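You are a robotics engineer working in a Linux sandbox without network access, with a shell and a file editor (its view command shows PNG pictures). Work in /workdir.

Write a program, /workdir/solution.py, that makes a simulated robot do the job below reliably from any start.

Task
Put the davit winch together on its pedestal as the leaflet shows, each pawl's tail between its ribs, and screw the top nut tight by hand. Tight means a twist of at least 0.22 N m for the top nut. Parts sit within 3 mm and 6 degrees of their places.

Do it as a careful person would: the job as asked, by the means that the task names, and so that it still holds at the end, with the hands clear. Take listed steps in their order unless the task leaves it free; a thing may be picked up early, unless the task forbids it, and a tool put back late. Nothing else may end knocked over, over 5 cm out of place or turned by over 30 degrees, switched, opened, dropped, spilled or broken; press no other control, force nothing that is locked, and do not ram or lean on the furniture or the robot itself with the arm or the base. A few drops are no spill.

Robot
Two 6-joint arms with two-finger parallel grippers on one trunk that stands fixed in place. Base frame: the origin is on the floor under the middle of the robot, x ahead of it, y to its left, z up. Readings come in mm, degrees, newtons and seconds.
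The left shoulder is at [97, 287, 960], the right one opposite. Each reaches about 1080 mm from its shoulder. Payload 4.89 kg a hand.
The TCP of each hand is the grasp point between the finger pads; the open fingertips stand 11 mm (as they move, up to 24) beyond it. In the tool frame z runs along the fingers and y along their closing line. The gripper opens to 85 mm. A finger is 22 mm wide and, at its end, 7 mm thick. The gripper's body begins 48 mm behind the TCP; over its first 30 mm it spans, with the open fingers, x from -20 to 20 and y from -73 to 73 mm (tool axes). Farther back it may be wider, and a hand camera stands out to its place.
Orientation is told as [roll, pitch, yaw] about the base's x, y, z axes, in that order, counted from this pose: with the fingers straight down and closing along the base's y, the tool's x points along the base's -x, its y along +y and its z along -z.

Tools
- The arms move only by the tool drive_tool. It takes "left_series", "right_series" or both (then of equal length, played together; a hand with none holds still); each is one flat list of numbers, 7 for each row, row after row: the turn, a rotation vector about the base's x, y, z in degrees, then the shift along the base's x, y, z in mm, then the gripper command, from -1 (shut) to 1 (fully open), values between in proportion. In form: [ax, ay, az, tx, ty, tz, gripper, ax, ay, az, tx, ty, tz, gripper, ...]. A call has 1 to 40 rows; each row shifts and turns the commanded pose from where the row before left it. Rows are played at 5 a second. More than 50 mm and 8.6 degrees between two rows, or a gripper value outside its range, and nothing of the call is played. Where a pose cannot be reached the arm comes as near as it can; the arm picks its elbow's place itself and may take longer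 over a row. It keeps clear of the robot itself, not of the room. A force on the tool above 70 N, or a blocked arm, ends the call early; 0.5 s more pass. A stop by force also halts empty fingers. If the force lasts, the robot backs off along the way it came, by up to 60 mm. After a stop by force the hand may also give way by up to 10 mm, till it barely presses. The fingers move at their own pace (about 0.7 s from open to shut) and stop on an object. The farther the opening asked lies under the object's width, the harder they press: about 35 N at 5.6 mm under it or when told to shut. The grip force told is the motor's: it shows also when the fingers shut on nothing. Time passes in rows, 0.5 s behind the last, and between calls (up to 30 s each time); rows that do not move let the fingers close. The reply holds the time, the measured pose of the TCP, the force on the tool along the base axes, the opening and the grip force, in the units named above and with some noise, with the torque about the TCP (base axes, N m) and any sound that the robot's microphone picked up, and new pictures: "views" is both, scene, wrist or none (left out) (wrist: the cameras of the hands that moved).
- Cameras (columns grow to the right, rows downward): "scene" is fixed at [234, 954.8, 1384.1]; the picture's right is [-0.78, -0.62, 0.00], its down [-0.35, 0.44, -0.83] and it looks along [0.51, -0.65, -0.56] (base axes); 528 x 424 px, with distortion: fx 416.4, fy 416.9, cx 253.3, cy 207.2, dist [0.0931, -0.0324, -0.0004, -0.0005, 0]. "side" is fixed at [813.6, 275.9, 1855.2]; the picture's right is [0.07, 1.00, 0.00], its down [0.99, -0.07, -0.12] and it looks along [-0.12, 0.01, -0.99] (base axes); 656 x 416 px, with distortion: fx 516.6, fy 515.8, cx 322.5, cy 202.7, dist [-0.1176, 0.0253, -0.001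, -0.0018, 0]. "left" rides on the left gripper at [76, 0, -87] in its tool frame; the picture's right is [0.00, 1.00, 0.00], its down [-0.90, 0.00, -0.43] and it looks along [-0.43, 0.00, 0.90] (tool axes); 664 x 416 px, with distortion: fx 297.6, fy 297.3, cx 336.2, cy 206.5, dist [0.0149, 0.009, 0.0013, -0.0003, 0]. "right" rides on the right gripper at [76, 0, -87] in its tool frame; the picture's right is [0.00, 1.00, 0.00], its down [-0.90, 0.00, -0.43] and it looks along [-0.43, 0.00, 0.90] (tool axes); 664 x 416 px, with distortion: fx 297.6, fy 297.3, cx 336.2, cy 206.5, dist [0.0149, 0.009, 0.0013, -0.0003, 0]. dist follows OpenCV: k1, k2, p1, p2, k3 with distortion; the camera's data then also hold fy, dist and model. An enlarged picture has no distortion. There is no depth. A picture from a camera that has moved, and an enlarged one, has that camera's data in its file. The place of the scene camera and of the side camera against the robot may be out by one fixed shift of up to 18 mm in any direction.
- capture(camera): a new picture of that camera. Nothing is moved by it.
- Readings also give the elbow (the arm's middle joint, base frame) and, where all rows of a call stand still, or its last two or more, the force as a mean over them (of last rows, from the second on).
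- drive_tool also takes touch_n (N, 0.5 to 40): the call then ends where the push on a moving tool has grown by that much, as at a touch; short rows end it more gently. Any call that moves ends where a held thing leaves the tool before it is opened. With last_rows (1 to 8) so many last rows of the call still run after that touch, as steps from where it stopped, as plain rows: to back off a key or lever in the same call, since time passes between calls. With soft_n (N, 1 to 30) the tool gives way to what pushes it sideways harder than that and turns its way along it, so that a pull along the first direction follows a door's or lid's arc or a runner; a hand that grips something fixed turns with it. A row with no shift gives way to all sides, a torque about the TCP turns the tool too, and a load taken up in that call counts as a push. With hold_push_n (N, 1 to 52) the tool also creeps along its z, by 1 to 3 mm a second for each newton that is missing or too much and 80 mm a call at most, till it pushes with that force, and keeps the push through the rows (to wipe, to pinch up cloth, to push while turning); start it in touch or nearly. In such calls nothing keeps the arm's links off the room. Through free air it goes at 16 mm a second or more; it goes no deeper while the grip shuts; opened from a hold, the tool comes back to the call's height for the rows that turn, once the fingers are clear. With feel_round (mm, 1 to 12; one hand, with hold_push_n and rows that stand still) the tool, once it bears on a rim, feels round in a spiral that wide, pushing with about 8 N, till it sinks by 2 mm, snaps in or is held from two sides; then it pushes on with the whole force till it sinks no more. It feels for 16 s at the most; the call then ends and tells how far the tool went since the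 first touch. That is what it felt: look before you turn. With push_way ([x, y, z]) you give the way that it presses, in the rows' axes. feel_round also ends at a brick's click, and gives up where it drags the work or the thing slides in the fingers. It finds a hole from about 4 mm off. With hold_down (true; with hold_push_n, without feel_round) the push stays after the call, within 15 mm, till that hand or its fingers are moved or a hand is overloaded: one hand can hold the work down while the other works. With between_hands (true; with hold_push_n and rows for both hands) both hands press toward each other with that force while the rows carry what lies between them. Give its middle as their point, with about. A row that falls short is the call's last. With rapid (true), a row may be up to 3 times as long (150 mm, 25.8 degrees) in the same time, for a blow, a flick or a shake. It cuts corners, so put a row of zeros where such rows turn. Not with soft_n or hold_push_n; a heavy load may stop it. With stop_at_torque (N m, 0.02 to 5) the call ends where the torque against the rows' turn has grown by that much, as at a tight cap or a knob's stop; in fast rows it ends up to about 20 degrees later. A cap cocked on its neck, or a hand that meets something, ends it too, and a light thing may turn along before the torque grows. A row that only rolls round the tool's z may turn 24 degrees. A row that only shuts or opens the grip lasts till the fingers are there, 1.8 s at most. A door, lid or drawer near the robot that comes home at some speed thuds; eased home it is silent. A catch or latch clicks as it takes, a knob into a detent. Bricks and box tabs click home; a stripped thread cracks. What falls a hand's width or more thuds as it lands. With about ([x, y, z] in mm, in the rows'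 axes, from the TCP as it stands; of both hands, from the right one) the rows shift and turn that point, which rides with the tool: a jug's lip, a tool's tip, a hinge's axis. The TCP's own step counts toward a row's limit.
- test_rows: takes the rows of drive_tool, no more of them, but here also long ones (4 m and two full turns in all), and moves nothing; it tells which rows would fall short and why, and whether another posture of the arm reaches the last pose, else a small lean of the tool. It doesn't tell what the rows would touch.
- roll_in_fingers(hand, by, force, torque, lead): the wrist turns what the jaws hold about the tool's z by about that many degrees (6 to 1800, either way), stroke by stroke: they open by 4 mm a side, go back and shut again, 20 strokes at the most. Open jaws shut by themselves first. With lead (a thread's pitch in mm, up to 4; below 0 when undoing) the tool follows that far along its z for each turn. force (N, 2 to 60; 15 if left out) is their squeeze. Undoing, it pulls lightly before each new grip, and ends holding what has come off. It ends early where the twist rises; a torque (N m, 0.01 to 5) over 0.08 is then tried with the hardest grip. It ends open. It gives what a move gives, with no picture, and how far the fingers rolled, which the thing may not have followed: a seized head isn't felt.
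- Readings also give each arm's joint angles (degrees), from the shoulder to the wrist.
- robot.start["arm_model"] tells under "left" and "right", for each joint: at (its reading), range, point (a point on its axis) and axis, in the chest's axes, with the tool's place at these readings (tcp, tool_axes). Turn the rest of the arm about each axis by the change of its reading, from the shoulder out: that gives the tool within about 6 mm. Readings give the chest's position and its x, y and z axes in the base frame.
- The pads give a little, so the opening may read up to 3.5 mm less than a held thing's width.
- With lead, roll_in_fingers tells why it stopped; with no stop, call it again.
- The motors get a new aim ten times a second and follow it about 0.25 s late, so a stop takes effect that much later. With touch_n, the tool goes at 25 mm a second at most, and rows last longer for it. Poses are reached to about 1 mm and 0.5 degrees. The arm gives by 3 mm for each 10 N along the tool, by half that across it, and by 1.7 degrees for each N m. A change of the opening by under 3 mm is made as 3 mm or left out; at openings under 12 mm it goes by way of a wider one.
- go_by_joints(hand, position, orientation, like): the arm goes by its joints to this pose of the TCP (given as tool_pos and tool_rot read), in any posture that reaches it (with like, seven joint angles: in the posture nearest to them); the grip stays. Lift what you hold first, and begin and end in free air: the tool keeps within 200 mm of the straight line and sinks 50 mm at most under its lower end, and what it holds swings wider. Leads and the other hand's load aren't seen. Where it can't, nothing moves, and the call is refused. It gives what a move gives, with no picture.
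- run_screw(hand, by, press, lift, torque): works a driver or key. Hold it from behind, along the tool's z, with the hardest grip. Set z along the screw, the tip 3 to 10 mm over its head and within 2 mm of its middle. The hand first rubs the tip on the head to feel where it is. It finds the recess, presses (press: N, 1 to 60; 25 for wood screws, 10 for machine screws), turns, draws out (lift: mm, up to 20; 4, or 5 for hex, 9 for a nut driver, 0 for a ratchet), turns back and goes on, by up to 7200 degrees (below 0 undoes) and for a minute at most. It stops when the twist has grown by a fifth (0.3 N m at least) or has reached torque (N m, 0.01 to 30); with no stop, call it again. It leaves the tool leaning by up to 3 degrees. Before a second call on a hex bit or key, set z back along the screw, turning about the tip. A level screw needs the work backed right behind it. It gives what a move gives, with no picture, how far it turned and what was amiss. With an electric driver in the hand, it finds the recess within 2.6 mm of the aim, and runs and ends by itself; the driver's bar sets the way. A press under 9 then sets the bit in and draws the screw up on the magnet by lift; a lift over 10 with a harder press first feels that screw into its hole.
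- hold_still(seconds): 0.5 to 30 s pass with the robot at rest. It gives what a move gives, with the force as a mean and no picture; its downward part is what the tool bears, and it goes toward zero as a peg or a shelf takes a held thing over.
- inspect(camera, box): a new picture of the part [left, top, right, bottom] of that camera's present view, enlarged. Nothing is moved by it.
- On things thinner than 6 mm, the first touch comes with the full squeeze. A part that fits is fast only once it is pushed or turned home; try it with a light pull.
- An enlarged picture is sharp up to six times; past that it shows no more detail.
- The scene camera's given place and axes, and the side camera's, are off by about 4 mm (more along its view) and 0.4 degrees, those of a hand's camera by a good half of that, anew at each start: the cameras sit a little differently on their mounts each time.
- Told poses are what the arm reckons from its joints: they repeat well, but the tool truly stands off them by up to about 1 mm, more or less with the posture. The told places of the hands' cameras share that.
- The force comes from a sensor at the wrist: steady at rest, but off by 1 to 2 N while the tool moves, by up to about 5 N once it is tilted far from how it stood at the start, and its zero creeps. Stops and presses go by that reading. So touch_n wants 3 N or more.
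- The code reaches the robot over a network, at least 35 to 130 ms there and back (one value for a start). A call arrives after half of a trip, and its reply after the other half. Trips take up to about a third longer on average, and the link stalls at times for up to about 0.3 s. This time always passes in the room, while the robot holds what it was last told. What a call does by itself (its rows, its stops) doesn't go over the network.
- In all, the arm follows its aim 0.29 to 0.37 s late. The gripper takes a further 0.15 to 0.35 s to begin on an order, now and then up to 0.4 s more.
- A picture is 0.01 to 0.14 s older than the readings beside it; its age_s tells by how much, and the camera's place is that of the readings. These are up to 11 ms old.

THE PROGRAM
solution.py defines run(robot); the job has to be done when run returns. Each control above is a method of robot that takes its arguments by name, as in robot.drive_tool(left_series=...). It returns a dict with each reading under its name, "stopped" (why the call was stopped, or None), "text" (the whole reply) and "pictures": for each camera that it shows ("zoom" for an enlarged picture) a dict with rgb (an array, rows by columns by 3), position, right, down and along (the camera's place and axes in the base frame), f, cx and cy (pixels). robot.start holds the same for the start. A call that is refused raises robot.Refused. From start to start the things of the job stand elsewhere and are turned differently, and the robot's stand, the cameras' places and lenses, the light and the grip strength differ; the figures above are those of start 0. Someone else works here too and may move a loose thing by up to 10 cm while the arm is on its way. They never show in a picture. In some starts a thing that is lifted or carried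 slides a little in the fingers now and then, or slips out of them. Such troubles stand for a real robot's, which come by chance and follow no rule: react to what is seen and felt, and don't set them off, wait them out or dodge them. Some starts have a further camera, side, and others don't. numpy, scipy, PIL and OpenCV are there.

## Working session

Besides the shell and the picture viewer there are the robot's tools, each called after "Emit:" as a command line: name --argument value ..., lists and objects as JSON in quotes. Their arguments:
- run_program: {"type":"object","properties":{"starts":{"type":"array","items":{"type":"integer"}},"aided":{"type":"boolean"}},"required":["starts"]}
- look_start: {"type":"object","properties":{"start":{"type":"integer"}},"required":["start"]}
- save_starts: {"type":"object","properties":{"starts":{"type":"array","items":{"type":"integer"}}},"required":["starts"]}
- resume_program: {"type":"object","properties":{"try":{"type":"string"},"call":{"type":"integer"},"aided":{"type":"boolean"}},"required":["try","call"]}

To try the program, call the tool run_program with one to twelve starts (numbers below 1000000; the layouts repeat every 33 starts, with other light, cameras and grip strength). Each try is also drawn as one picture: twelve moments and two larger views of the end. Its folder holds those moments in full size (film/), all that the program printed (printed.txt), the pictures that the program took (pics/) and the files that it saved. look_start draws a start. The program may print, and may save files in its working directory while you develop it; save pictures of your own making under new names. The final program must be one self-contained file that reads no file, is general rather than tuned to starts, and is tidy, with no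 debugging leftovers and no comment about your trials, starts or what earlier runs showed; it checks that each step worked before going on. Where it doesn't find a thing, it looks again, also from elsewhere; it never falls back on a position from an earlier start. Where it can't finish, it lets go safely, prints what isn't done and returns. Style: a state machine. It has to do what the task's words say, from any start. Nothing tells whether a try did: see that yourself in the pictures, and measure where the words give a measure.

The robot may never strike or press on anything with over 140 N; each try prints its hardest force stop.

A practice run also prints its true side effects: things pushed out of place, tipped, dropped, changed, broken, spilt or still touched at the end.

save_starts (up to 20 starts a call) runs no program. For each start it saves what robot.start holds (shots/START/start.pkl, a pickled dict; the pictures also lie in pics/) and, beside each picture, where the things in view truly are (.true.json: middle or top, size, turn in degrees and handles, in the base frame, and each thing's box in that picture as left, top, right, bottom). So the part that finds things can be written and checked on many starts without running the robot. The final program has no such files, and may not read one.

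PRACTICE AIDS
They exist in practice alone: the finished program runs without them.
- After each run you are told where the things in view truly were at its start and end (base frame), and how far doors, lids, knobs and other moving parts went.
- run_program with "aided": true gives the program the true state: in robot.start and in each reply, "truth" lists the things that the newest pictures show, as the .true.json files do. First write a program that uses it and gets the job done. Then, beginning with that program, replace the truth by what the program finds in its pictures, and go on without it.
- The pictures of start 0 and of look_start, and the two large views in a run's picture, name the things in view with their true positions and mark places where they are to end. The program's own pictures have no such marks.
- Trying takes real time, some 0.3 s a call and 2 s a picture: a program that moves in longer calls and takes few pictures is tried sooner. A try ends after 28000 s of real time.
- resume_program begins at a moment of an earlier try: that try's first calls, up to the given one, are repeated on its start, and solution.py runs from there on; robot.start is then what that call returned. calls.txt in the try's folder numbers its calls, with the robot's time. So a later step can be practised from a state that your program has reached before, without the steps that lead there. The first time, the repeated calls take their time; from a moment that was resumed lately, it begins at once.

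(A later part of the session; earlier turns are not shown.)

```bash
cd /workdir; cat src/c_vision.py src/d_robot.py
```

```text
# -------------------------------------------------------------------------------- vision


# The parts' colours as tints against the picture's brightness, and how far these scatter.
COLOURS = {
    "white": ((0.05, 0.01, 0.55), (0.20, 0.08, 0.30)),
    "steel": ((0.05, 0.04, -0.45), (0.22, 0.08, 0.35)),
    "dark": ((-0.03, 0.0, -0.80), (0.22, 0.08, 0.30)),
    "brass": ((1.15, 0.33, -0.55), (0.30, 0.10, 0.60)),
    "red": ((1.25, -0.23, -0.15), (0.35, 0.12, 0.50)),
    "blue": ((-0.98, 0.05, -0.25), (0.30, 0.12, 0.50)),
}


@dataclass
class Fit:
    """A measured pose, its covariance, and the share of the expected edges that were seen."""
    pose: Pose
    cov: np.ndarray
    support: float = 0.0

    def loosened(self, shift, angle, axes=None):
        return Fit(self.pose, self.cov + spread(shift, angle, axes), self.support)

    def seen_from(self, frame):
        """The same fit, told in another frame."""
        both = np.kron(np.eye(2), frame.R)
        return Fit(frame.inverse() @ self.pose, both.T @ self.cov @ both, self.support)

    def disagreement(self, other):
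        """How many standard deviations lie between two fits."""
        gap = other.pose.minus(self.pose)
        return math.sqrt(gap @ np.linalg.solve(self.cov + other.cov, gap))

    def fused(self, other):
        gain = self.cov @ np.linalg.inv(self.cov + other.cov)
        return Fit(self.pose.nudged(gain @ other.pose.minus(self.pose)), self.cov - gain @ self.cov, other.support)


def tilted(pose, pivot, most, step=8.0):
    """A pose tipped every way, by up to an angle, about one of its points."""
    angles = [(0.0, 0.0)] + [(angle, way) for angle in np.arange(step, most + 1, step)
                             for way in np.linspace(0, 360, int(2 * math.pi * angle / step), endpoint=False)]
    return [pose.turned(pose.R @ about_z(way) @ (angle, 0, 0), pose @ pivot) for angle, way in angles]


def tint(rgb):
    """Colour as logarithms: red over blue, green over the two others, and brightness."""
    red, green, blue = np.moveaxis(np.log(np.asarray(rgb, np.float32) + 8), -1, 0)
    return np.stack([red - blue, green - (red + blue) / 2, (red + green + blue) / 3], -1)


def annulus(inner, outer):
    """A kernel that averages over a ring, with radii in cells."""
    n = math.ceil(outer)
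    radius = np.hypot(*np.mgrid[-n:n + 1, -n:n + 1])
    kernel = np.clip(outer + 0.5 - radius, 0, 1) * np.clip(radius - inner + 0.5, 0, 1)
    return (kernel / kernel.sum()).astype(np.float32)


def rim_match(field_, radius):
    """How well a circle, with a radius in cells, agrees with a grain field at each place."""
    weight = annulus(radius - 0.5, radius + 0.5)
    n = len(weight) // 2
    angle = 2 * np.arctan2(*np.mgrid[-n:n + 1, -n:n + 1])
    return sum(cv2.filter2D(field_[..., k], -1, weight * wave(angle)) for k, wave in enumerate((np.cos, np.sin)))


def peaks(score, gap, count, least):
    """Indices of the highest values of a map, some cells apart."""
    score, found = score.copy(), []
    while len(found) < count and score.max() > least:
        at = np.unravel_index(score.argmax(), score.shape)
        found.append(at)
        score[..., max(at[-2] - gap, 0):at[-2] + gap + 1, max(at[-1] - gap, 0):at[-1] + gap + 1] = least
    return found


def pedestal_guesses(views):
    """Points under a bronze disc on a blue plate, on which the views agree best."""
    cell = 8.0
    grid = np.stack(np.meshgrid(np.arange(540, 1000, 15.0), np.arange(150, 1250, cell),
                                np.arange(-1000, 1000, cell), indexing="ij"), -1)[..., [1, 2, 0]]
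    score = np.zeros(grid.shape[:3])
    for view, level in itertools.product(views, range(len(grid))):
        uv = view.project(grid[level] + 16 * UP)
        warmth = tint(view.sample(uv))[..., 0] * view.inside(uv)
        bronze = cv2.filter2D(np.clip((warmth - 0.6) / 0.25, 0, 1), -1, annulus(0, 50 / cell))
        blue = cv2.filter2D(np.clip((-warmth - 0.2) / 0.2, 0, 1), -1, annulus(62 / cell, 80 / cell))
        score[level] += np.sqrt(np.maximum(bronze * blue, 0))
    return [grid[at] for at in peaks(score, 10, 3, 0.2)]


def grain(image, sigma=0.9, floor=3.0):
    """Edge direction at each pixel as a doubled angle; its size nears 1 at clear edges."""
    smooth = cv2.GaussianBlur(image, (0, 0), sigma)
    gx = cv2.Sobel(smooth, cv2.CV_32F, 1, 0) * (sigma / 8)
    gy = cv2.Sobel(smooth, cv2.CV_32F, 0, 1) * (sigma / 8)
    xx, yy, xy = (gx * gx).sum(2), (gy * gy).sum(2), (gx * gy).sum(2)
    field_ = np.dstack([xx - yy, 2 * xy]) / (xx + yy + floor ** 2)[..., None]
    return cv2.GaussianBlur(field_, (0, 0), 0.8)


def doubled(normals):
    return np.c_[normals[:, 0] ** 2 - normals[:, 1] ** 2, 2 * normals[:, 0] * normals[:, 1]]


class View:
    """One picture, the camera's pose, and the bodies that may stand in its way."""

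    def __init__(self, picture, pose=None, screens=()):
        axes = np.array([picture["right"], picture["down"], picture["along"]]).T
        self.pose = pose or Pose(picture["position"], Rotation.from_matrix(axes).as_matrix())
        self.focal = np.array([picture["f"], picture.get("fy", picture["f"])])
        self.centre = np.array([picture["cx"], picture["cy"]])
        self.dist = np.array(picture.get("dist", np.zeros(5)), float)
        self.image = picture["rgb"].astype(np.float32)
        self.smooth = cv2.GaussianBlur(self.image, (0, 0), 0.9)
        self.size = np.array(self.image.shape[1::-1])
        self.screens = list(screens)
        self.brightness = np.median(tint(self.image[::4, ::4])[..., 2])
        self._grains = {}

    def project(self, points):
        local = (points - self.pose.t) @ self.pose.R
        uv = local[..., :2] / np.maximum(local[..., 2:], 1.0)
        if self.dist.any():
            r2 = np.minimum((uv * uv).sum(-1, keepdims=True), 2.0)
            uv = uv * (1 + r2 * (self.dist[0] + r2 * self.dist[1]))
        return uv * self.focal + self.centre

    def pixel_size(self, point):
        return float((point - self.pose.t) @ self.pose.R[:, 2]) / self.focal[0]

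    def inside(self, uv, border=0):
        return ((uv >= border) & (uv <= self.size - 1 - border)).all(-1)

    def sample(self, uv):
        uv = np.asarray(uv, np.float32)
        return cv2.remap(self.smooth, uv[..., 0], uv[..., 1], cv2.INTER_LINEAR,
                         borderMode=cv2.BORDER_REPLICATE)

    def likeness(self, rgb, colour):
        """How well pixels match a colour, from 0 to 1."""
        typical, scatter = COLOURS[colour]
        return np.exp(-0.5 * (((tint(rgb) - (0, 0, self.brightness) - typical) / scatter) ** 2).sum(-1))

    def shows(self, points, others=()):
        """Which points lie in the picture, clear of the screens and of the other bodies."""
        return self.inside(self.project(points), 3) & in_sight(points, self.pose.t, [*self.screens, *others], 1.0)

    def visible(self, body, pose, others=(), most=1500):
        """The visible edge data of a body (a list of placed shapes), in the body's frame."""
        eye = pose.inverse() @ self.pose.t
        found = [(where, shape.edges(where.inverse() @ eye)) for shape, where in body]
        edges = np.vstack([np.c_[where @ e[:, :3], e[:, 3:6] @ where.R.T, e[:, 6]] for where, e in found])
        edges = edges[self.inside(self.project(pose @ edges[:, :3]), 3)]
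        edges = edges[::1 + len(edges) // most]
        edges = edges[self.shows(pose @ edges[:, :3], others)]
        return edges[in_sight(edges[:, :3], eye, body, -0.3)]

    def trace(self, edges, pose):
        """The pixels of edge points, and the edges' normals there."""
        uv = self.project(pose @ edges[:, :3])
        along = unit(self.project(pose @ (edges[:, :3] + 0.1 * edges[:, 3:6])) - uv)
        return uv, np.c_[-along[:, 1], along[:, 0]]

    def scan(self, body, pose, reach, others=(), span=60):
        """Slide a body across the picture, shrunk till it spans so many pixels; its best score and pose."""
        edges = self.visible(body, pose, others, 350)
        if len(edges) < 15:
            return -1.0, pose
        uv, normals = self.trace(edges, pose)
        pixel = self.pixel_size(pose @ edges[:, :3].mean(0))
        step = int(np.clip(round(np.ptp(uv, axis=0).max() / span), 1, 6))
        n = min(int(reach / pixel / step) + 1, 100)
        if step not in self._grains:
            whole = self.image[:self.size[1] // step * step, :self.size[0] // step * step]
            small = cv2.resize(whole, None, fx=1 / step, fy=1 / step, interpolation=cv2.INTER_AREA)
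            self._grains[step] = np.pad(grain(small), ((102, 102), (102, 102), (0, 0)))
        corner = np.rint((uv + 0.5) / step - 0.5).astype(int) + 102 - n
        windows = sliding_window_view(self._grains[step], (2 * n + 1, 2 * n + 1), (0, 1))
        weights = (doubled(normals) * edges[:, 6:] / edges[:, 6].sum()).astype(np.float32)
        score = np.tensordot(weights, windows[corner[:, 1], corner[:, 0]], 2)
        _, best, _, (u, v) = cv2.minMaxLoc(score)
        return best, pose.shifted(self.pose.R[:, :2] @ (np.array([u - n, v - n]) * step * pixel))

    def nearest_edges(self, uv, normals, reach):
        """Offsets along the normals to the likeliest edge within reach, NaN where there is none."""
        s = np.arange(-round(reach) - 2, round(reach) + 2.01, 0.5)
        at = uv[:, None] + s[None, :, None] * normals[:, None]
        along = 1.5 * normals[:, None, ::-1] * (1, -1)
        before, after = self.sample(at - along), self.sample(at + along)
        profile = (before + self.sample(at) + after) / 3
        slope, s = np.linalg.norm(profile[:, 4:] - profile[:, :-4], axis=2), s[2:-2]
        left, here, right = slope[:, :-2], slope[:, 1:-1], slope[:, 2:]
        least = np.maximum(6, 1.2 * np.linalg.norm(after - before, axis=2)[:, 3:-3])
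        merit = np.where((here >= left) & (here > right) & (here > least),
                         np.sqrt(here) * np.exp(-1.5 * (s[1:-1] / reach) ** 2), 0)
        at = np.arange(len(uv)), merit.argmax(1)
        fine = 0.25 * (left[at] - right[at]) / np.minimum(left[at] - 2 * here[at] + right[at], -1e-6)
        return np.where(merit[at] > 0, s[1:-1][at[1]] + fine, np.nan)

    def refine(self, body, start, prior, others=(), widest=10.0):
        """Pull a body's edges onto the picture's, weighed against the prior fit."""
        pose, stiffness = start, np.linalg.inv(prior.cov)
        for reach in np.geomspace(widest, 2, 6 if widest > 4 else 3):
            edges = self.visible(body, pose, others)
            if len(edges) < 15:
                return Fit(prior.pose, prior.cov)
            uv, normals = self.trace(edges, pose)
            offset = self.nearest_edges(uv, normals, reach)
            seen, expected = np.isfinite(offset), edges[:, 6].sum()
            goal, normals, edges = (uv + offset[:, None] * normals)[seen], normals[seen], edges[seen]
            for _ in range(3):
                world = pose @ edges[:, :3]
                local = (world - self.pose.t) @ self.pose.R
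                miss = ((self.project(world) - goal) * normals).sum(1)
                pull = np.c_[normals, -(normals * local[:, :2]).sum(1) / local[:, 2]]
                pull = (pull * self.focal[0] / local[:, 2:]) @ self.pose.R.T
                jacobian = np.c_[pull, np.cross(world - pose.t, pull) * math.pi / 180]
                # Neighbouring edge points err together, so they count as some forty readings.
                weight = min(1.0, 40 / expected) / 0.5 ** 2 / (1 + (miss / max(reach / 3, 0.8)) ** 2) ** 2
                information = jacobian.T @ (jacobian * weight[:, None]) + stiffness
                force = jacobian.T @ (weight * miss) + stiffness @ pose.minus(prior.pose)
                pose = pose.nudged(-np.linalg.solve(information, force))
        return Fit(pose, np.linalg.inv(information), np.exp(-0.5 * miss ** 2).sum() / expected)

    def fits(self, body, prior, reach, guesses=(), others=(), span=60):
        """Fits of a body within reach of the prior pose or of other guesses at it, the best first."""
        scans = [self.scan(body, guess, reach, others, span) for guess in [prior.pose, *guesses]]
        starts = [scans[0][1]]
        for _, pose in sorted(scans[1:], key=lambda scan: -scan[0]):
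            if len(starts) < 6 and all(np.linalg.norm(pose.minus(s)) > 10 for s in starts[1:]):
                starts.append(pose)
        fits = [self.refine(body, self.refine(body, start, prior, others).pose, prior, others, 4) for start in starts]
        return sorted(fits, key=lambda fit: -fit.support)

    def locate(self, *arguments, **options):
        return self.fits(*arguments, **options)[0]

    def doubted(self, fit, size):
        """A fit with the doubt added that lies in the camera's pose and in a body's apparent size."""
        sight = fit.pose.t - self.pose.t
        along = np.r_[sight * 0.05 / size, 0, 0, 0]
        return Fit(fit.pose, fit.cov + np.outer(along, along), fit.support).loosened(0.25, 0.4)


# --------------------------------------------------------------------- hands and their arms

FULL_OPENING = 85.2
PAD_HALF_WIDTH = 11.0


def fingertip(opening):
    """How far the fingertips stand beyond the TCP; they swing on 57.5 mm links."""
    return math.sqrt(57.5 ** 2 - (opening / 2 - 5.5) ** 2) - 33.0


@lru_cache(maxsize=None)
def finger_shape(opening):
    """The fingers, their linkage and the palm as boxes in the tool frame."""
    shape, half, tip = Shape(), opening / 2, fingertip(opening)
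    elbow = np.array([58 + opening / 15, -64 - opening / 3.6])
    for side in (1, -1):
        def box(x, y0, y1, z0, z1):
            shape.box((-x, side * y0, z0), (x, side * y1, z1))
        box(PAD_HALF_WIDTH, half, half + 7.5, tip - 38, tip)
        box(10, half + 7, half + 14, tip - 44, tip - 6)
        box(15, half + 1, half + 31, tip - 54, tip - 38)
        box(14, 30, elbow[0] + 6, -95, elbow[1] + 12)
        for x, a, b in ((19.5, (13, -77), (half + 7.5, tip - 44)), (14, elbow, (half + 25, tip - 48))):
            for y, z in np.linspace(a, b, 6)[:-1]:
                box(x, y - 6.5, y + 6.5, z - 6.5, z + 6.5)
    return shape.box((-15, -25, -100), (15, 25, -49)).box((-15, -41, -100), (15, 41, -62))


def cladding(boxes, gap):
    """Points all over the faces of some boxes."""
    points = []
    for low, high in boxes:
        grid = np.stack(np.meshgrid(*(np.linspace(a, b, int((b - a) / gap) + 2)
                                      for a, b in zip(low, high))), -1).reshape(-1, 3)
        points.append(grid[((grid == low) | (grid == high)).any(1)])
    return np.vstack(points).astype(np.float32)


@lru_cache(maxsize=None)
def hand_points(opening):
    """Points on the pads, and points on the rest of the hand with its camera, in the tool frame."""
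    boxes = finger_shape(opening).boxes + (
        Shape().box((-38, -38, -200), (38, 38, -100)).box((-56, -16, -122), (-30, 16, -82))
        .box((63, -13, -116), (97, 13, -81)).box((38, -6, -128), (70, 6, -100))).boxes
    front = fingertip(opening) - 10
    return (cladding([box for box in boxes if box[1][2] > front], 5.5),
            cladding([box for box in boxes if box[1][2] <= front], 14.0))


def hand_turn(yaw, lean):
    """The tool's axes for a lean about its closing line; a positive one puts the camera on top."""
    return about_z(yaw) @ about_y(lean) @ FINGERS_DOWN


def turn_between(a, b):
    """The angle between orientations, for any number of them at once."""
    return np.degrees(np.arccos(np.clip(((a * b).sum((-1, -2)) - 1) / 2, -1, 1)))


class Trouble(Exception):
    """A step that didn't work; the state machine decides what follows."""


class Arm:
    """One arm with its hand and camera: what it can reach, its moves and its pictures."""

    def __init__(self, robot, name):
        self.robot, self.name, self.reply = robot, name, robot.start
        self.opening, self.calibrated = FULL_OPENING, False
        picture = robot.start["pictures"][name]
        self.lens = View(picture)
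        self.mount = self.tool.inverse() @ self.lens.pose
        self.side = 1 if name == "left" else -1
        model = robot.start["arm_model"][name]
        chest = Pose(robot.start["chest position"], np.array(robot.start["chest axes"]).T)
        base, shoulder, _, elbow, wrist, knuckle, _ = chest @ np.array(model["point"])
        tcp, across = chest @ model["tcp"], chest.R @ model["axis"][1]
        roll_axis = chest.R @ model["axis"][5]

        def in_plane(v):
            return float(np.linalg.norm(v - (v @ across) * across))
        self.base = np.r_[base[:2], shoulder[2]]
        self.links = in_plane(elbow - shoulder), in_plane(wrist - elbow)
        self.sideways = float((tcp - base) @ across)
        self.wrist_offset = abs((tcp - knuckle) @ roll_axis)
        self.tool_length = abs((tcp - knuckle) @ self.tool.R[:, 2])

    def reading(self, key):
        return self.reply[f"{self.name}_{key}"]

    @property
    def tool(self):
        R = Rotation.from_euler("xyz", self.reading("tool_rot"), degrees=True).as_matrix()
        return Pose(self.reading("tool_pos"), R @ FINGERS_DOWN)

    @property
    def width(self):
        return self.reading("gripper_width")

    def posture(self, t, R):
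        """For tool poses: the arm's spare reach, the wrist's roll, and points along its links."""
        forward = R[..., 2]
        centre = t - self.tool_length * forward
        flat = centre - self.base
        radius = np.hypot(flat[..., 0], flat[..., 1])
        swing = np.arctan2(flat[..., 1], flat[..., 0]) - np.arcsin(np.clip(self.sideways / radius, -1, 1))
        across = np.stack([-np.sin(swing), np.cos(swing), 0 * swing], -1)
        outward = unit(np.cross(forward, across))
        knuckle = centre - self.wrist_offset * outward
        wrist = knuckle - self.sideways * across
        stretch = np.linalg.norm(wrist - self.base, axis=-1)
        spare = np.minimum(sum(self.links) - stretch, stretch - 230)
        spare = np.where(np.abs((forward * across).sum(-1)) > 0.85, -100.0, spare)
        roll = np.degrees(np.arctan2((R[..., 1] * outward).sum(-1), -(R[..., 0] * outward).sum(-1)))
        forearm = wrist + 0.15 * (self.base - wrist)
        return spare, roll, np.stack([centre, knuckle, (knuckle + wrist) / 2, wrist, forearm], -2)

    def reaches(self, t, R, spare_reach=8.0, spare_roll=10.0):
        spare, roll, _ = self.posture(t, R)
        return (spare > spare_reach) & (np.abs(roll) < 175 - spare_roll)

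    def effort(self, start, t, R):
        """The turn that it takes to get from one pose to others, within the wrist's range."""
        roll = self.posture(t, R)[1] - self.posture(start.t, start.R)[1]
        return np.hypot(roll, angle_between(R[..., 2], start.R[:, 2]))

    def swing(self, a, b):
        """Poses along a straight move, turning the way round that the wrist's range allows."""
        def split(pose):
            lean = shortest_turn(-UP, pose.R[:, 2])
            upright = turn(-lean) @ pose.R @ FINGERS_DOWN
            yaw = math.degrees(math.atan2(upright[1, 0], upright[0, 0]))
            towards = math.degrees(math.atan2(*(pose.t - self.base)[1::-1]))
            expected = towards - float(self.posture(pose.t, pose.R)[1])
            return np.r_[pose.t, lean, expected + wrap(yaw - expected)]
        a, b = split(a), split(b)
        change = b - a
        rows = max(np.linalg.norm(change[:3]) / 35, (np.linalg.norm(change[3:6]) + abs(change[6])) / 8)
        return [Pose(s[:3], turn(s[3:6]) @ about_z(s[6]) @ FINGERS_DOWN)
                for s in np.linspace(a, b, int(rows) + 2)]

    def drive(self, poses, **options):
        """Play the poses as rows; the reason for an early end, or None."""
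        rows, grip = [], self.opening / FULL_OPENING * 2 - 1
        for before, after in zip([self.tool, *poses], poses):
            step = after.minus(before)
            rows.append([*step[3:], *step[:3], grip])
        return self.play(rows, **options)

    def play(self, rows, **options):
        for first in range(0, len(rows), 40):
            series = [round(float(value), 4) for row in rows[first:first + 40] for value in row]
            self.reply = self.robot.drive_tool(**{f"{self.name}_series": series}, **options)
            if self.reply["stopped"]:
                return self.reply["stopped"]
        return None

    def rows(self, legs):
        """Poses row by row along straight legs, each a goal and a speed."""
        poses = [self.tool]
        for goal, speed in legs:
            start, change = poses[-1], goal.minus(poses[-1])
            rows = int(max(np.linalg.norm(change[:3]) * 5 / speed, np.linalg.norm(change[3:]) / 8.4)) + 1
            poses += [start.nudged(change * (k + 1) / rows) for k in range(rows)]
        return poses[1:]

    def move(self, *goals, speed=225):
        """Go through the goals in straight lines and come to rest at the last."""
        stopped = self.drive(self.rows((goal, speed) for goal in goals) + [goals[-1]])
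        if stopped:
            raise Trouble(f"the {self.name} arm was stopped: {stopped}")

    def settle(self, goal, within, point=(0, 0, 0)):
        """Bring a point of the tool to where a goal near by has it.

        The arm ends each move a random fraction of a millimetre off and ignores smaller steps,
        so it hops up and down again until the readings are close enough.
        """
        for attempt in range(10):
            miss, aim = goal @ point - self.tool @ point, goal
            if turn_between(goal.R, self.tool.R) < 0.5:
                if math.hypot(*miss[:2]) < within and abs(miss[2]) < 1:
                    return
                aim = self.tool.shifted(miss * (0.6 if attempt else 1))
            self.move(*([aim.raised(4)] if miss[2] > -3 else []), aim, speed=80)

    def creep(self, *legs, touch=5.0):
        """Go along some legs until the tool touches something; True if it did."""
        return bool(self.drive(self.rows(legs), touch_n=touch))

    def set_opening(self, opening):
        if opening != self.opening:
            self.opening = opening
            self.drive([self.tool] * 3)

    def photograph(self, points, screens=()):
        """An enlarged picture that just takes in the given points."""
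        camera = self.tool @ self.mount
        self.lens.pose = camera
        uv = self.lens.project(np.asarray(points, float))
        middle, size = (uv.min(0) + uv.max(0)) / 2, self.lens.size
        half = size / 2 * np.clip((np.ptp(uv, axis=0) / size).max(), 1 / 6, 1)
        middle = np.clip(middle, half, size - half)
        box = np.rint(np.r_[middle - half, middle + half]).astype(int).tolist()
        picture = self.robot.inspect(camera=self.name, box=box)["pictures"]["zoom"]
        view = View(picture, camera, [(finger_shape(round(self.width)), self.tool), *screens])
        view.tool = self.tool
        return view
```

```bash
cd /workdir; cat src/e_site.py src/f_plan.py
```

```text
# --------------------------------------------------------------------- what is known of the bench


@dataclass(eq=False)
class Part:
    kind: Kind
    fit: Fit
    fallen: bool = False

    @property
    def ways_up(self):
        """Its poses, with either end as the top where that makes no difference."""
        pose, kind = self.fit.pose, self.kind
        poses = [pose, pose @ Pose().turned((180, 0, 0), kind.centre)][:1 + kind.reversible]
        return [pose for pose in poses if pose.tilt < 125]

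    @property
    def placed_shape(self):
        return self.kind.shape, self.fit.pose


class Relief:
    """The heights of the things on the bench, each widened by a margin, on a 1 mm grid."""

    SIZE = 1600

    def __init__(self, middle, bodies):
        self.corner, self.floor = middle[:2] - self.SIZE / 2, middle[2]
        self.solids = sorted((pose @ corners for shape, pose in bodies for corners in shape.corners()),
                             key=lambda corners: corners[:, 2].max())
        self._maps = {}

    def heights(self, margin):
        if margin not in self._maps:
            self._maps[margin] = np.full((self.SIZE, self.SIZE), self.floor, np.float32)
            rim = hoop(margin)[:, :2]
            for corners in self.solids:
                grown = (corners[:, None, :2] + rim - self.corner).reshape(-1, 2)
                hull = cv2.convexHull(np.rint(grown * 16).astype(np.int32))
                cv2.fillConvexPoly(self._maps[margin], hull, float(corners[:, 2].max()), cv2.LINE_8, 4)
        return self._maps[margin]

    def over(self, points, margin):
        """How high points stand over whatever lies within the margin of them."""
        cells = np.clip((points[..., :2] + (0.5 - self.corner).astype(np.float32)).astype(np.int32), 0, self.SIZE - 1)
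        return points[..., 2] - self.heights(margin)[cells[..., 1], cells[..., 0]]

    def room(self, t, R, points, margin):
        """The least height of points in the tool frame over the bench, for some tool poses."""
        world = points.astype(np.float32) @ np.swapaxes(R, -1, -2).astype(np.float32)
        return self.over(world + t[..., None, :].astype(np.float32), margin).min(-1)

    def arm_room(self, arm, t, R):
        return self.over(arm.posture(t, R)[2], 70).min(-1) - 65


class Site:
    """The pedestal, the parts that sit on it, and those that still lie about.

    Until the bench has been surveyed, the hands keep above a blanket that covers it all.
    """

    def __init__(self, pedestal, blanket):
        self.pedestal, self.bench, self.blanket = pedestal, pedestal, blanket
        self.seated, self.loose, self.mistaken = [], [], []

    @property
    def assembly(self):
        return [(PEDESTAL, Pose())] + [(kind.shape, where) for kind, where in self.seated]

    def bodies(self, but=None):
        """All that stands on the bench, as placed shapes."""
        return ([(shape, self.pedestal @ where) for shape, where in self.assembly]
                + [(BENCH, self.bench), (LEAFLET, self.bench)]
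                + [part.placed_shape for part in self.loose if part is not but])

    def relief(self, but=None, blanket=0.0):
        cover = Shape().tube(0, 900, 0, max(blanket, self.blanket))
        return Relief(self.pedestal.t, self.bodies(but) + [(cover, self.pedestal)])

    def fit_bench(self, views):
        """Find the boards, which stand a little askew from the pedestal."""
        body, prior = [(BENCH, Pose())], Fit(self.pedestal, spread((30, 30, 0.3), (0.05, 0.05, 8)))
        guesses = [self.pedestal.turned(yaw * UP) for yaw in np.arange(-12, 12.1, 1.5)]
        fits = [view.locate(body, prior, 60, guesses, span=200) for view in views]
        fits = [fit.loosened(0.7, 0.2) for fit in fits if fit.support > 0.5]
        agreeing = max(([b for b in fits if a.disagreement(b) < 4] for a in fits), key=len, default=[])
        if len(agreeing) < 2:
            raise Trouble("the boards weren't found")
        self.bench = reduce(Fit.fused, agreeing).pose.levelled()

    def screens(self):
        return [(shape, self.pedestal @ where) for shape, where in self.assembly] + [(LEAFLET, self.bench)]

    def sighted_pedestal(self, view, others):
        """The pedestal's pose as a close picture shows it."""
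        fit = view.locate(self.assembly, Fit(self.pedestal, spread(1.2, 0.25)), 5, others=others, span=200)
        trace("pedestal", fit.support, fit.pose.minus(self.pedestal))
        if fit.support < 0.35:
            raise Trouble("the pedestal isn't where it was")
        return fit.pose

    def sighted_seat(self, view, step, others):
        """A step's seat as a close picture shows it, centred on its guide."""
        pedestal = self.sighted_pedestal(view, others)
        seat = pedestal @ step.seat
        if step.guide:
            kind, where = min((entry for entry in self.seated if entry[0] is step.guide),
                              key=lambda entry: np.linalg.norm(entry[1].t - step.seat.t))
            others = others + [(shape, pedestal @ pose) for shape, pose in self.assembly if pose is not where]
            prior = Fit(pedestal @ where, spread((0.4, 0.4, 0.2), 0.5))
            guide = view.refine(kind.body, prior.pose, prior, others, 5)
            trace("guide", guide.support, guide.pose.minus(prior.pose))
            seat = Pose((*(guide.pose @ (0, 0, kind.height))[:2], seat.t[2]), seat.R)
        return seat.turned(shortest_turn(seat.R[:, 2], UP), seat @ (0, 0, step.mouth[0, 2]))

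    def sighted_part(self, view, kind, seat):
        """The fit of a part that should be on a seat, in the pedestal's frame."""
        fit = view.locate(kind.body, Fit(seat, spread((1.5, 1.5, 3), (3, 3, 10))), 6, others=self.screens())
        fit = view.doubted(fit, kind.radius).seen_from(self.sighted_pedestal(view, [(kind.shape, fit.pose)]))
        return Fit(self.pedestal.inverse() @ seat, spread((0.6, 0.6, 5), (3, 3, 20))).fused(fit)

    def vacant(self, kind, top, eye):
        """Whether a part's top, seen there from the eye, could be other than a known part."""
        def apart(part):
            other = part.fit.pose @ (0, 0, part.kind.height)
            return min(np.linalg.norm(np.cross(other - eye, unit(top - eye))), math.dist(top[:2], other[:2]))
        seated = [Part(kind, Fit(self.pedestal @ where, None)) for kind, where in self.seated[-2:]]
        known = self.loose + [part for part in self.mistaken + seated if part.kind is kind]
        return (self.bench.inverse() @ top)[0] > -230 and all(
            apart(part) > 0.6 * (kind.footprint + part.kind.footprint) for part in known)

    def candidates(self, views, kind, count, fallen):
        """The likeliest places of a kind of part in some pictures: each a part, its top, and the eye."""
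        floor, screens, tried = self.pedestal.t[2] + BOARD, self.screens(), []
        height = self.pedestal.t[2] + kind.height + (min(kind.rests_at, BOARD + 72 * (kind is DRUM)) if fallen else kind.rests_at)
        seen = [(score, top, view) for view in views for score, top in sightings(view, kind, height, fallen)]
        for _, top, view in sorted(seen, key=lambda sighting: -sighting[0]):
            earlier = sum(np.linalg.norm(top - other) < kind.radius + 8 for other in tried)
            if (len(tried) < count and earlier < 2 and self.vacant(kind, top, view.pose.t)
                    and view.shows(top + hoop(kind.radius, 25 * fallen), screens).mean() > 0.7 - 0.3 * fallen):
                tried.append(top)
                if fallen:
                    guesses = [resting(kind, R, top, view.pose.t, floor) for roll in kind.rolls for R in attitudes(kind, roll, 12)]
                else:
                    guesses = [Pose(top - kind.height * UP, R) for R in attitudes(kind, 0, 8)]
                pose = best_outline(view, kind, guesses, 5 + fallen * kind.size / 2)
                scores = [resemblance(other, kind, pose) for other in views if other is view
                          or other.shows(top + hoop(kind.radius + 4), screens).all()]
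                support = (max(scores) + np.median(scores)) / 2
                yield Part(kind, Fit(pose, spread(6, (25, 25, 15)), support), fallen), top, view.pose.t

    def spot(self, views, kinds, least=0.25, fallen=False):
        """Add to the loose parts those of the wanted kinds that the pictures show."""
        wanted = Counter(kinds)
        found = [entry for kind, count in wanted.items() for entry in self.candidates(views, kind, 3 * count + 6, fallen)]
        trace(sorted([(round(p.fit.support, 2), p.kind.name, (self.bench.inverse() @ p.fit.pose.t).round(), round(p.fit.pose.tilt)) for p, _, _ in found], key=lambda e: -e[0])[:4])
        for part, top, eye in sorted(found, key=lambda entry: -entry[0].fit.support):
            if part.fit.support > least and wanted[part.kind] and self.vacant(part.kind, top, eye):
                wanted[part.kind] -= 1
                self.loose.append(part)


def sightings(view, kind, top, fallen):
    """Points at a height where a picture shows a part's face and rims, or a patch of its colour, with scores."""
    cell, ray = float(np.clip(kind.radius / 12, 0.8, 2.5)), view.pose.R[:, 2]
    middle = view.pose.t + ray * (top - view.pose.t[2]) / ray[2]
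    across = unit(view.pose.R[:, 0] * (1, 1, 0))
    u, v = (np.arange(-half, half, cell) for half in 0.55 * view.size * view.pixel_size(middle))
    grid = middle + u[:, None] * across + v[:, None, None] * np.cross(across, UP)
    uv = view.project(grid)
    flat = view.sample(uv)
    like = (view.likeness(flat, kind.colour) * view.inside(uv)).astype(np.float32)
    inner, outer, field_ = kind.bore / cell, kind.radius / cell, grain(flat)

    def share(a, b):
        return cv2.filter2D(like, -1, annulus(a, b))
    scores = [share(inner + 0.5, outer - 0.5) - 0.6 * share(outer + 2, outer + 5)
              + (rim_match(field_, outer) + rim_match(field_, inner + 0.4 if inner else outer)) / 2]
    if fallen and 90 in kind.rolls:
        scores.append(1.5 * (share(0, min(outer, kind.height / cell) * 0.8) - share(kind.size / cell + 1, kind.size / cell + 5)))
    return [(score[at], grid[at]) for score in scores for at in peaks(score * view.inside(uv, 10), int(outer), 8, 0.25)]


def attitudes(kind, roll, step):
    """The orientations of a part that rests at a roll about its x axis."""
    return [about_z(yaw) @ turn((roll, 0, 0)) for yaw in (range(0, 360, step) if roll or not kind.round else (0,))]


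def resting(kind, R, point, eye, floor):
    """The pose of a part so turned that rests on a floor, behind a point as the eye sees it."""
    height = floor - ((kind.hull - kind.centre) @ R[2]).min()
    return Pose(eye + (point - eye) * (height - eye[2]) / (point[2] - eye[2]) - R @ kind.centre, R)


def best_outline(view, kind, guesses, reach):
    """The pose near one of some guesses, tipped to suit, at which a part's outline matches best."""
    _, pose = max((view.scan(kind.body, guess, reach) for guess in guesses), key=lambda scan: scan[0])
    scans = [view.scan(kind.body, guess, 5) for guess in tilted(pose, (0, 0, kind.height), kind.most_tilt, 12)]
    return max(scans, key=lambda scan: scan[0] - 0.004 * turn_between(scan[1].R, pose.R))[1]


def resemblance(view, kind, pose):
    """How well a picture shows a part's outline and colour near a pose."""
    outline, pose = view.scan(kind.body, pose, 5)
    if pose.tilt < 60:
        skin = hoop((kind.radius + kind.bore) / 2 if kind.bore else 0.8 * kind.radius, kind.height)
    else:
        skin = np.linspace(0.2, 0.8, 8)[:, None] * kind.height * UP
    face = view.likeness(view.sample(view.project(pose @ skin)[None]), kind.colour).mean()
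    return outline * min(1.0, 0.25 + 1.5 * face)


def recognise(view, part, reach, others):
    """The likely fits of a part near the place where it was seen, however it is tipped or turned."""
    kind, fits = part.kind, []
    pivot = kind.centre if part.fallen else np.array([0, 0, kind.height])
    for roll in kind.rolls if part.fallen else (0,):
        guesses = [Pose(part.fit.pose @ pivot - R @ pivot, R) for R in attitudes(kind, roll, 6)]
        pose = max(guesses, key=lambda guess: view.scan(kind.body, guess, reach, others)[0])
        fits += view.fits(kind.body, Fit(pose, spread(10, 30)), reach, tilted(pose, pivot, kind.most_tilt + 8 * part.fallen), others)
    return sorted((view.doubted(fit, kind.radius) for fit in fits if fit.support > 0.45), key=lambda fit: -fit.support)


def recognise_held(view, kind, expected, others):
    """The fit of a part in the fingers, where it may have slid, or swung about their closing line."""
    axes = view.tool.R
    expected = expected.shifted(axes[:, 1] * ((view.tool.t - expected @ kind.middle) @ axes[:, 1]))
    guesses = [expected.turned(axes[:, 1] * angle) for angle in range(-40, 41, 8)]
    return view.locate(kind.body, Fit(expected, spread((2.5, 1, 2.5), (3, 8, 3), axes)), 10, guesses, others)


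def confirmed(view, kind, glimpses, others):
    """Of the fits from another picture, the one that this picture bears out best, or None."""
    pairs = [(first, view.doubted(view.locate(kind.body, first.loosened(2, 1), 4, others=others), kind.radius))
             for first in glimpses]
    trace([(a.support, b.support, a.disagreement(b)) for a, b in pairs])
    pairs = [(a, b) for a, b in pairs if b.support > 0.45 and a.disagreement(b) < 5]
    return Fit.fused(*max(pairs, key=lambda pair: pair[0].support + pair[1].support)) if pairs else None


def recognise_pedestal(view, guess):
    """The pedestal's fit near a guessed point, or None; its white label tells which way it faces."""
    body, sight = [(PEDESTAL, Pose())], unit(guess - view.pose.t)
    scans = sorted((view.scan(body, Pose(guess + deeper * sight, about_z(yaw)), 60, span=90)
                    for deeper in range(-60, 61, 15) for yaw in range(0, 180, 6)), key=lambda scan: -scan[0])
    fits = []
    for (_, pose), quarter in itertools.product(scans[:3], range(0, 360, 90)):
        fit = view.locate(body, Fit(pose.turned(quarter * UP), spread(20, (1, 1, 5))), 8, span=120)
        strips = [fit.pose @ np.linspace((x, -40, 12.8), (x, 40, 12.8), 40) for x in (-76, 76)]
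        label, plate = np.median(tint(view.sample(view.project(np.array(strips)))), 1)
        if fit.support > 0.4 and label[0] > plate[0] + 0.2:
            fits.append(fit)
    return max(fits, key=lambda fit: fit.support, default=None)


def hand_eye(views, fits, mount, known):
    """The camera's true mount and the pedestal's pose, from fits of the pedestal and what was known of it."""
    def poses(x):
        return mount.nudged(x[:6]), known.pose.levelled().nudged(np.r_[x[6:9], 0, 0, x[9]])

    def miss(fit, pose):
        return np.linalg.solve(np.linalg.cholesky(fit.cov), fit.pose.minus(pose))

    def misses(x):
        camera, pedestal = poses(x)
        rows = [miss(fit.loosened(0.2, 0.05), view.pose @ (view.tool @ camera).inverse() @ pedestal)
                for view, fit in zip(views, fits)]
        return np.r_[np.concatenate(rows), miss(known, pedestal), x[:3] / 2.5, x[3:6] / 0.3]
    return poses(least_squares(misses, np.zeros(10), loss="soft_l1", f_scale=2.0).x)


# ------------------------------------------------------------------------------ planning

TRAVEL_ROOM = 22
YAWS = np.arange(0.0, 360.0, 15.0)


def stack(poses):
    return np.array([pose.t for pose in poses]), np.array([pose.R for pose in poses])


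def route(arm, goal, relief, load=()):
    """Way-points that go up, across and down to the goal. A load is kept as low as the bench allows."""
    points = np.vstack([*hand_points(round(arm.width)), *load])
    t, R = stack(arm.swing(arm.tool, goal))
    rows = np.arange(len(t))
    if load:
        t[1:-1, 2] = t[:, 2].min()
    for _ in range(4):
        room = np.minimum(relief.room(t, R, points, TRAVEL_ROOM), relief.arm_room(arm, t, R))
        needed = t[:, 2] + np.maximum(TRAVEL_ROOM - room, 0)
        ramps = needed - (25 if load else 10) * np.abs(rows[:, None] - rows)
        t[:, 2] = ramps.max(1)
        for _ in range(60):
            too_far = arm.posture(t, R)[0] < 4
            t[too_far] += 4 * unit((arm.base - t[too_far]) * (1, 1, 0))
    return [Pose(*pair) for pair in zip(t, R)] + [goal]


def viewpoint(arm, site, points, distance, dislike):
    """A tool pose from which the camera sees the points, or None.

    dislike gives a cost for lines of sight with their tool positions and orientations.
    """
    relief, middle = site.relief(), points.mean(0)
    yaw, lean, stretch = np.array(list(itertools.product(YAWS, range(-20, 60, 10), (1, 1.3, 1.7)))).T
    R = hand_turn(yaw, lean)
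    sight = R @ about_y(-15) @ UP
    eye = middle - sight * (distance * stretch)[:, None]
    t = eye - R @ arm.mount.t
    hand = np.vstack(hand_points(round(arm.width)))
    usable = (arm.reaches(t, R, 20) & (relief.room(t, R, hand, TRAVEL_ROOM) > TRAVEL_ROOM)
              & (relief.arm_room(arm, t, R) > TRAVEL_ROOM))
    cost = dislike(sight, t, R) + 2 * (stretch - 1) + arm.effort(arm.tool, t, R) / 250
    best, least = None, np.inf
    for k in sorted(np.flatnonzero(usable), key=lambda k: cost[k]):
        if cost[k] >= least:
            break
        total = cost[k] + 5 * (1 - in_sight(points, eye[k], site.bodies()).mean())
        if total < least:
            best, least = Pose(t[k], R[k]), total
    return best


def slant(wanted, unlike=()):
    """A dislike of lines of sight that aren't so far from the vertical, or are near some others."""
    def dislike(sight, t, R):
        repeats = sum(2 * np.exp(-(angle_between(sight, other) / 25) ** 2) for other in unlike)
        return ((angle_between(sight, -UP) - wanted) / 20) ** 2 + repeats
    return dislike


@dataclass
class Grip:
    """How an arm takes a part and seats it.

    source is the part's pose where it lies, hold the tool's pose in the part's frame, spin the
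    part's turn on its seat, and drop how far above the seat the fingers have to let go.
    """
    arm: Arm
    source: Pose
    hold: Pose
    spin: float
    drop: float
    cost: float


def gap(kind, room):
    return min(kind.width + 2 * room, FULL_OPENING)


def way_in(kind, R):
    """From a hold to where the open fingers go up and down: a ring that fills the hand is left sideways."""
    return unit(R[..., 0] * (-1, -1, 0)) * (22.0 if gap(kind, 2) == FULL_OPENING else 0.0)


@lru_cache(maxsize=None)
def holds(kind):
    """Tool poses in a part's frame that pinch enough of its rim, with their costs, the best first."""
    tip, found = fingertip(kind.width), []
    rim = np.stack(np.meshgrid((-1.5, 0, 1.5), 0, np.arange(0.125, kind.height, 0.25), indexing="ij"), -1)[:, 0]
    for lean, inset, low in itertools.product(range(-70, 71, 10), (2.5, 5.5, 8.5, PAD_HALF_WIDTH),
                                              (-6, -3, -1, 0.3, 1.2, 2.2, 3.5, 6, 9)):
        if low < 1 and kind.footprint > kind.radius + 1 or kind is NUT and (lean, inset) != (0, PAD_HALF_WIDTH):
            continue
        # The pads' lowest corners stand inset from the part's axis and low over its underside.
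        R, side = hand_turn(0, lean), math.copysign(1, lean)
        hold = Pose(np.array([side * inset, 0, low]) - R @ (-side * PAD_HALF_WIDTH, 0, tip), R)
        touch = hold.inverse() @ rim
        on_pad = (np.abs(touch[..., 0]) < PAD_HALF_WIDTH) & (touch[..., 2] < tip) & (touch[..., 2] > tip - 36)
        bite = on_pad.sum(1).min() / 4
        if bite >= 2.5:
            x, _, z = touch[on_pad].mean(0)
            cost = (2.5 * (1 - min(bite / min(kind.height, 14), 1)) + 0.5 * ((36 - lean) / 36) ** 2
                    + 0.5 * (lean / 40) ** 2 + 0.3 * (x / PAD_HALF_WIDTH) ** 2 + 0.3 * math.exp((z - tip) / 4))
            found.append((cost, hold))
    return sorted(found, key=lambda entry: entry[0])


def tightness(relief, kind, where, t, R, opening):
    """For holds on a part at some pose: a cost for how closely the hand passes things, inf if it hits one."""
    (pads, rest), shut = hand_points(round(opening)), hand_points(round(kind.width))[0]
    aside, t, R = way_in(kind, R) @ where.R.T, where @ t, where.R @ R
    cost = np.where((relief.room(t, R, shut, 1.5) > 0.7) & (R[:, 2, 2] < -0.3), 0.0, np.inf)
    for share in (0, 0.5, 1) if aside.any() else (0,):
        free = np.isfinite(cost)
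        at, axes = t[free] + share * aside[free], R[free]
        clear = (relief.room(at, axes, pads, 1.5) > 0.7) & (relief.room(at, axes, rest, 4) > 4)
        close = (relief.room(at, axes, pads, 4) < 0.7) * 0.3 + (relief.room(at, axes, rest, 10) < 8) * 0.3
        cost[free] = np.where(clear, np.maximum(cost[free], close), np.inf)
    return cost + 6 * R[:, 2, 1] ** 2 + 0.2 * (1 + R[:, 2, 2]), t, R


def strain(arm, relief, t, R, lift):
    """A cost for how near the end of its reach an arm works at poses and straight above them, inf beyond it."""
    spare = np.minimum(arm.posture(t, R)[0], arm.posture(t + lift * UP, R)[0])
    possible = arm.reaches(t, R) & arm.reaches(t + lift * UP, R) & (relief.arm_room(arm, t, R) > 0)
    return np.where(possible, np.exp(-np.maximum(spare, 0) / 20), np.inf)


def seating(relief, seat, kind, t, R):
    """For holds on a part at its seat: their costs, the tool's poses, and the drop that they need."""
    for drop in (0.0, 2.0, 4.0) if kind.round and kind is not NUT else (0.0,):
        cost, *poses = tightness(relief, kind, seat.raised(drop), t, R, gap(kind, 3))
        if np.isfinite(cost).any():
            break
    return cost + 0.15 * drop, poses, drop


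def plan_grip(arms, site, part, step):
    """The best grip that suits both the place where a part lies and its seat, or None."""
    kind, relief, best = part.kind, site.relief(but=part), None
    yaws = np.array(kind.grip_yaws or YAWS, float)
    same_turn = np.zeros((len(yaws),) * 2) if kind.round else np.where(np.eye(len(yaws)), 0, np.inf)
    for (cost, hold), where in itertools.product(holds(kind), part.ways_up):
        if best and cost > best.cost - 0.2:
            break
        t, R = about_z(yaws) @ hold.t + kind.middle, about_z(yaws) @ hold.R
        at_part, *lying = tightness(relief, kind, where, t, R, gap(kind, 4.5))
        if np.isinf(at_part).all():
            continue
        at_seat, seated, drop = seating(relief, site.pedestal @ step.seat, kind, t, R)
        for arm in arms:
            take = at_part + strain(arm, relief, *lying, 60) + arm.effort(arm.tool, *lying) / 400
            give = at_seat + strain(arm, relief, *seated, step.lift)
            roll = np.abs(arm.posture(*lying)[1][:, None] - arm.posture(*seated)[1])
            total = cost + take[:, None] + give + roll / 500 + same_turn
            i, j = np.unravel_index(total.argmin(), total.shape)
            if total[i, j] < (best.cost if best else np.inf):
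                best = Grip(arm, where, Pose(t[i], R[i]), yaws[j] - yaws[i], drop, total[i, j])
    return best


def standoff(site, step, grip):
    """A tool pose just over the seat, or beside it, from which the held part and its guide both show."""
    arm, kind, relief = grip.arm, step.kind, site.relief()
    seat, bodies = site.pedestal @ step.seat, site.screens()
    above = (seat @ placed(0, 0, 0, grip.spin)).raised(step.travel + 12)
    hand, load = np.vstack(hand_points(round(arm.width))), grip.hold.inverse() @ kind.hull
    best, least = above @ grip.hold, np.inf
    for aside in np.vstack([np.zeros(3), *(hoop(distance, 0, 12) for distance in (15, 28, 45, 80))]):
        part = above.shifted(aside)
        tool = part @ grip.hold
        way, R = tool.t - np.linspace(0, 0.8, 5)[:, None] * aside, np.tile(tool.R, (5, 1, 1))
        if not arm.reaches(way, R).all() or relief.room(way, R, np.vstack([hand, load]), 1.5).min() < 3:
            continue
        eye, screens = (tool @ arm.mount).t, [*bodies, (kind.shape, part), (finger_shape(round(arm.width)), tool)]
        shown = [in_sight(points, eye, screens).mean()
                 for points in (seat @ step.mouth, part @ hoop(kind.radius, kind.height))]
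        cost = np.linalg.norm(aside) / 100 - 2 * sum(shown) + (relief.room(way[:1], R[:1], load, 10)[0] < 3)
        if cost < least:
            best, least = tool, cost
    return best
```

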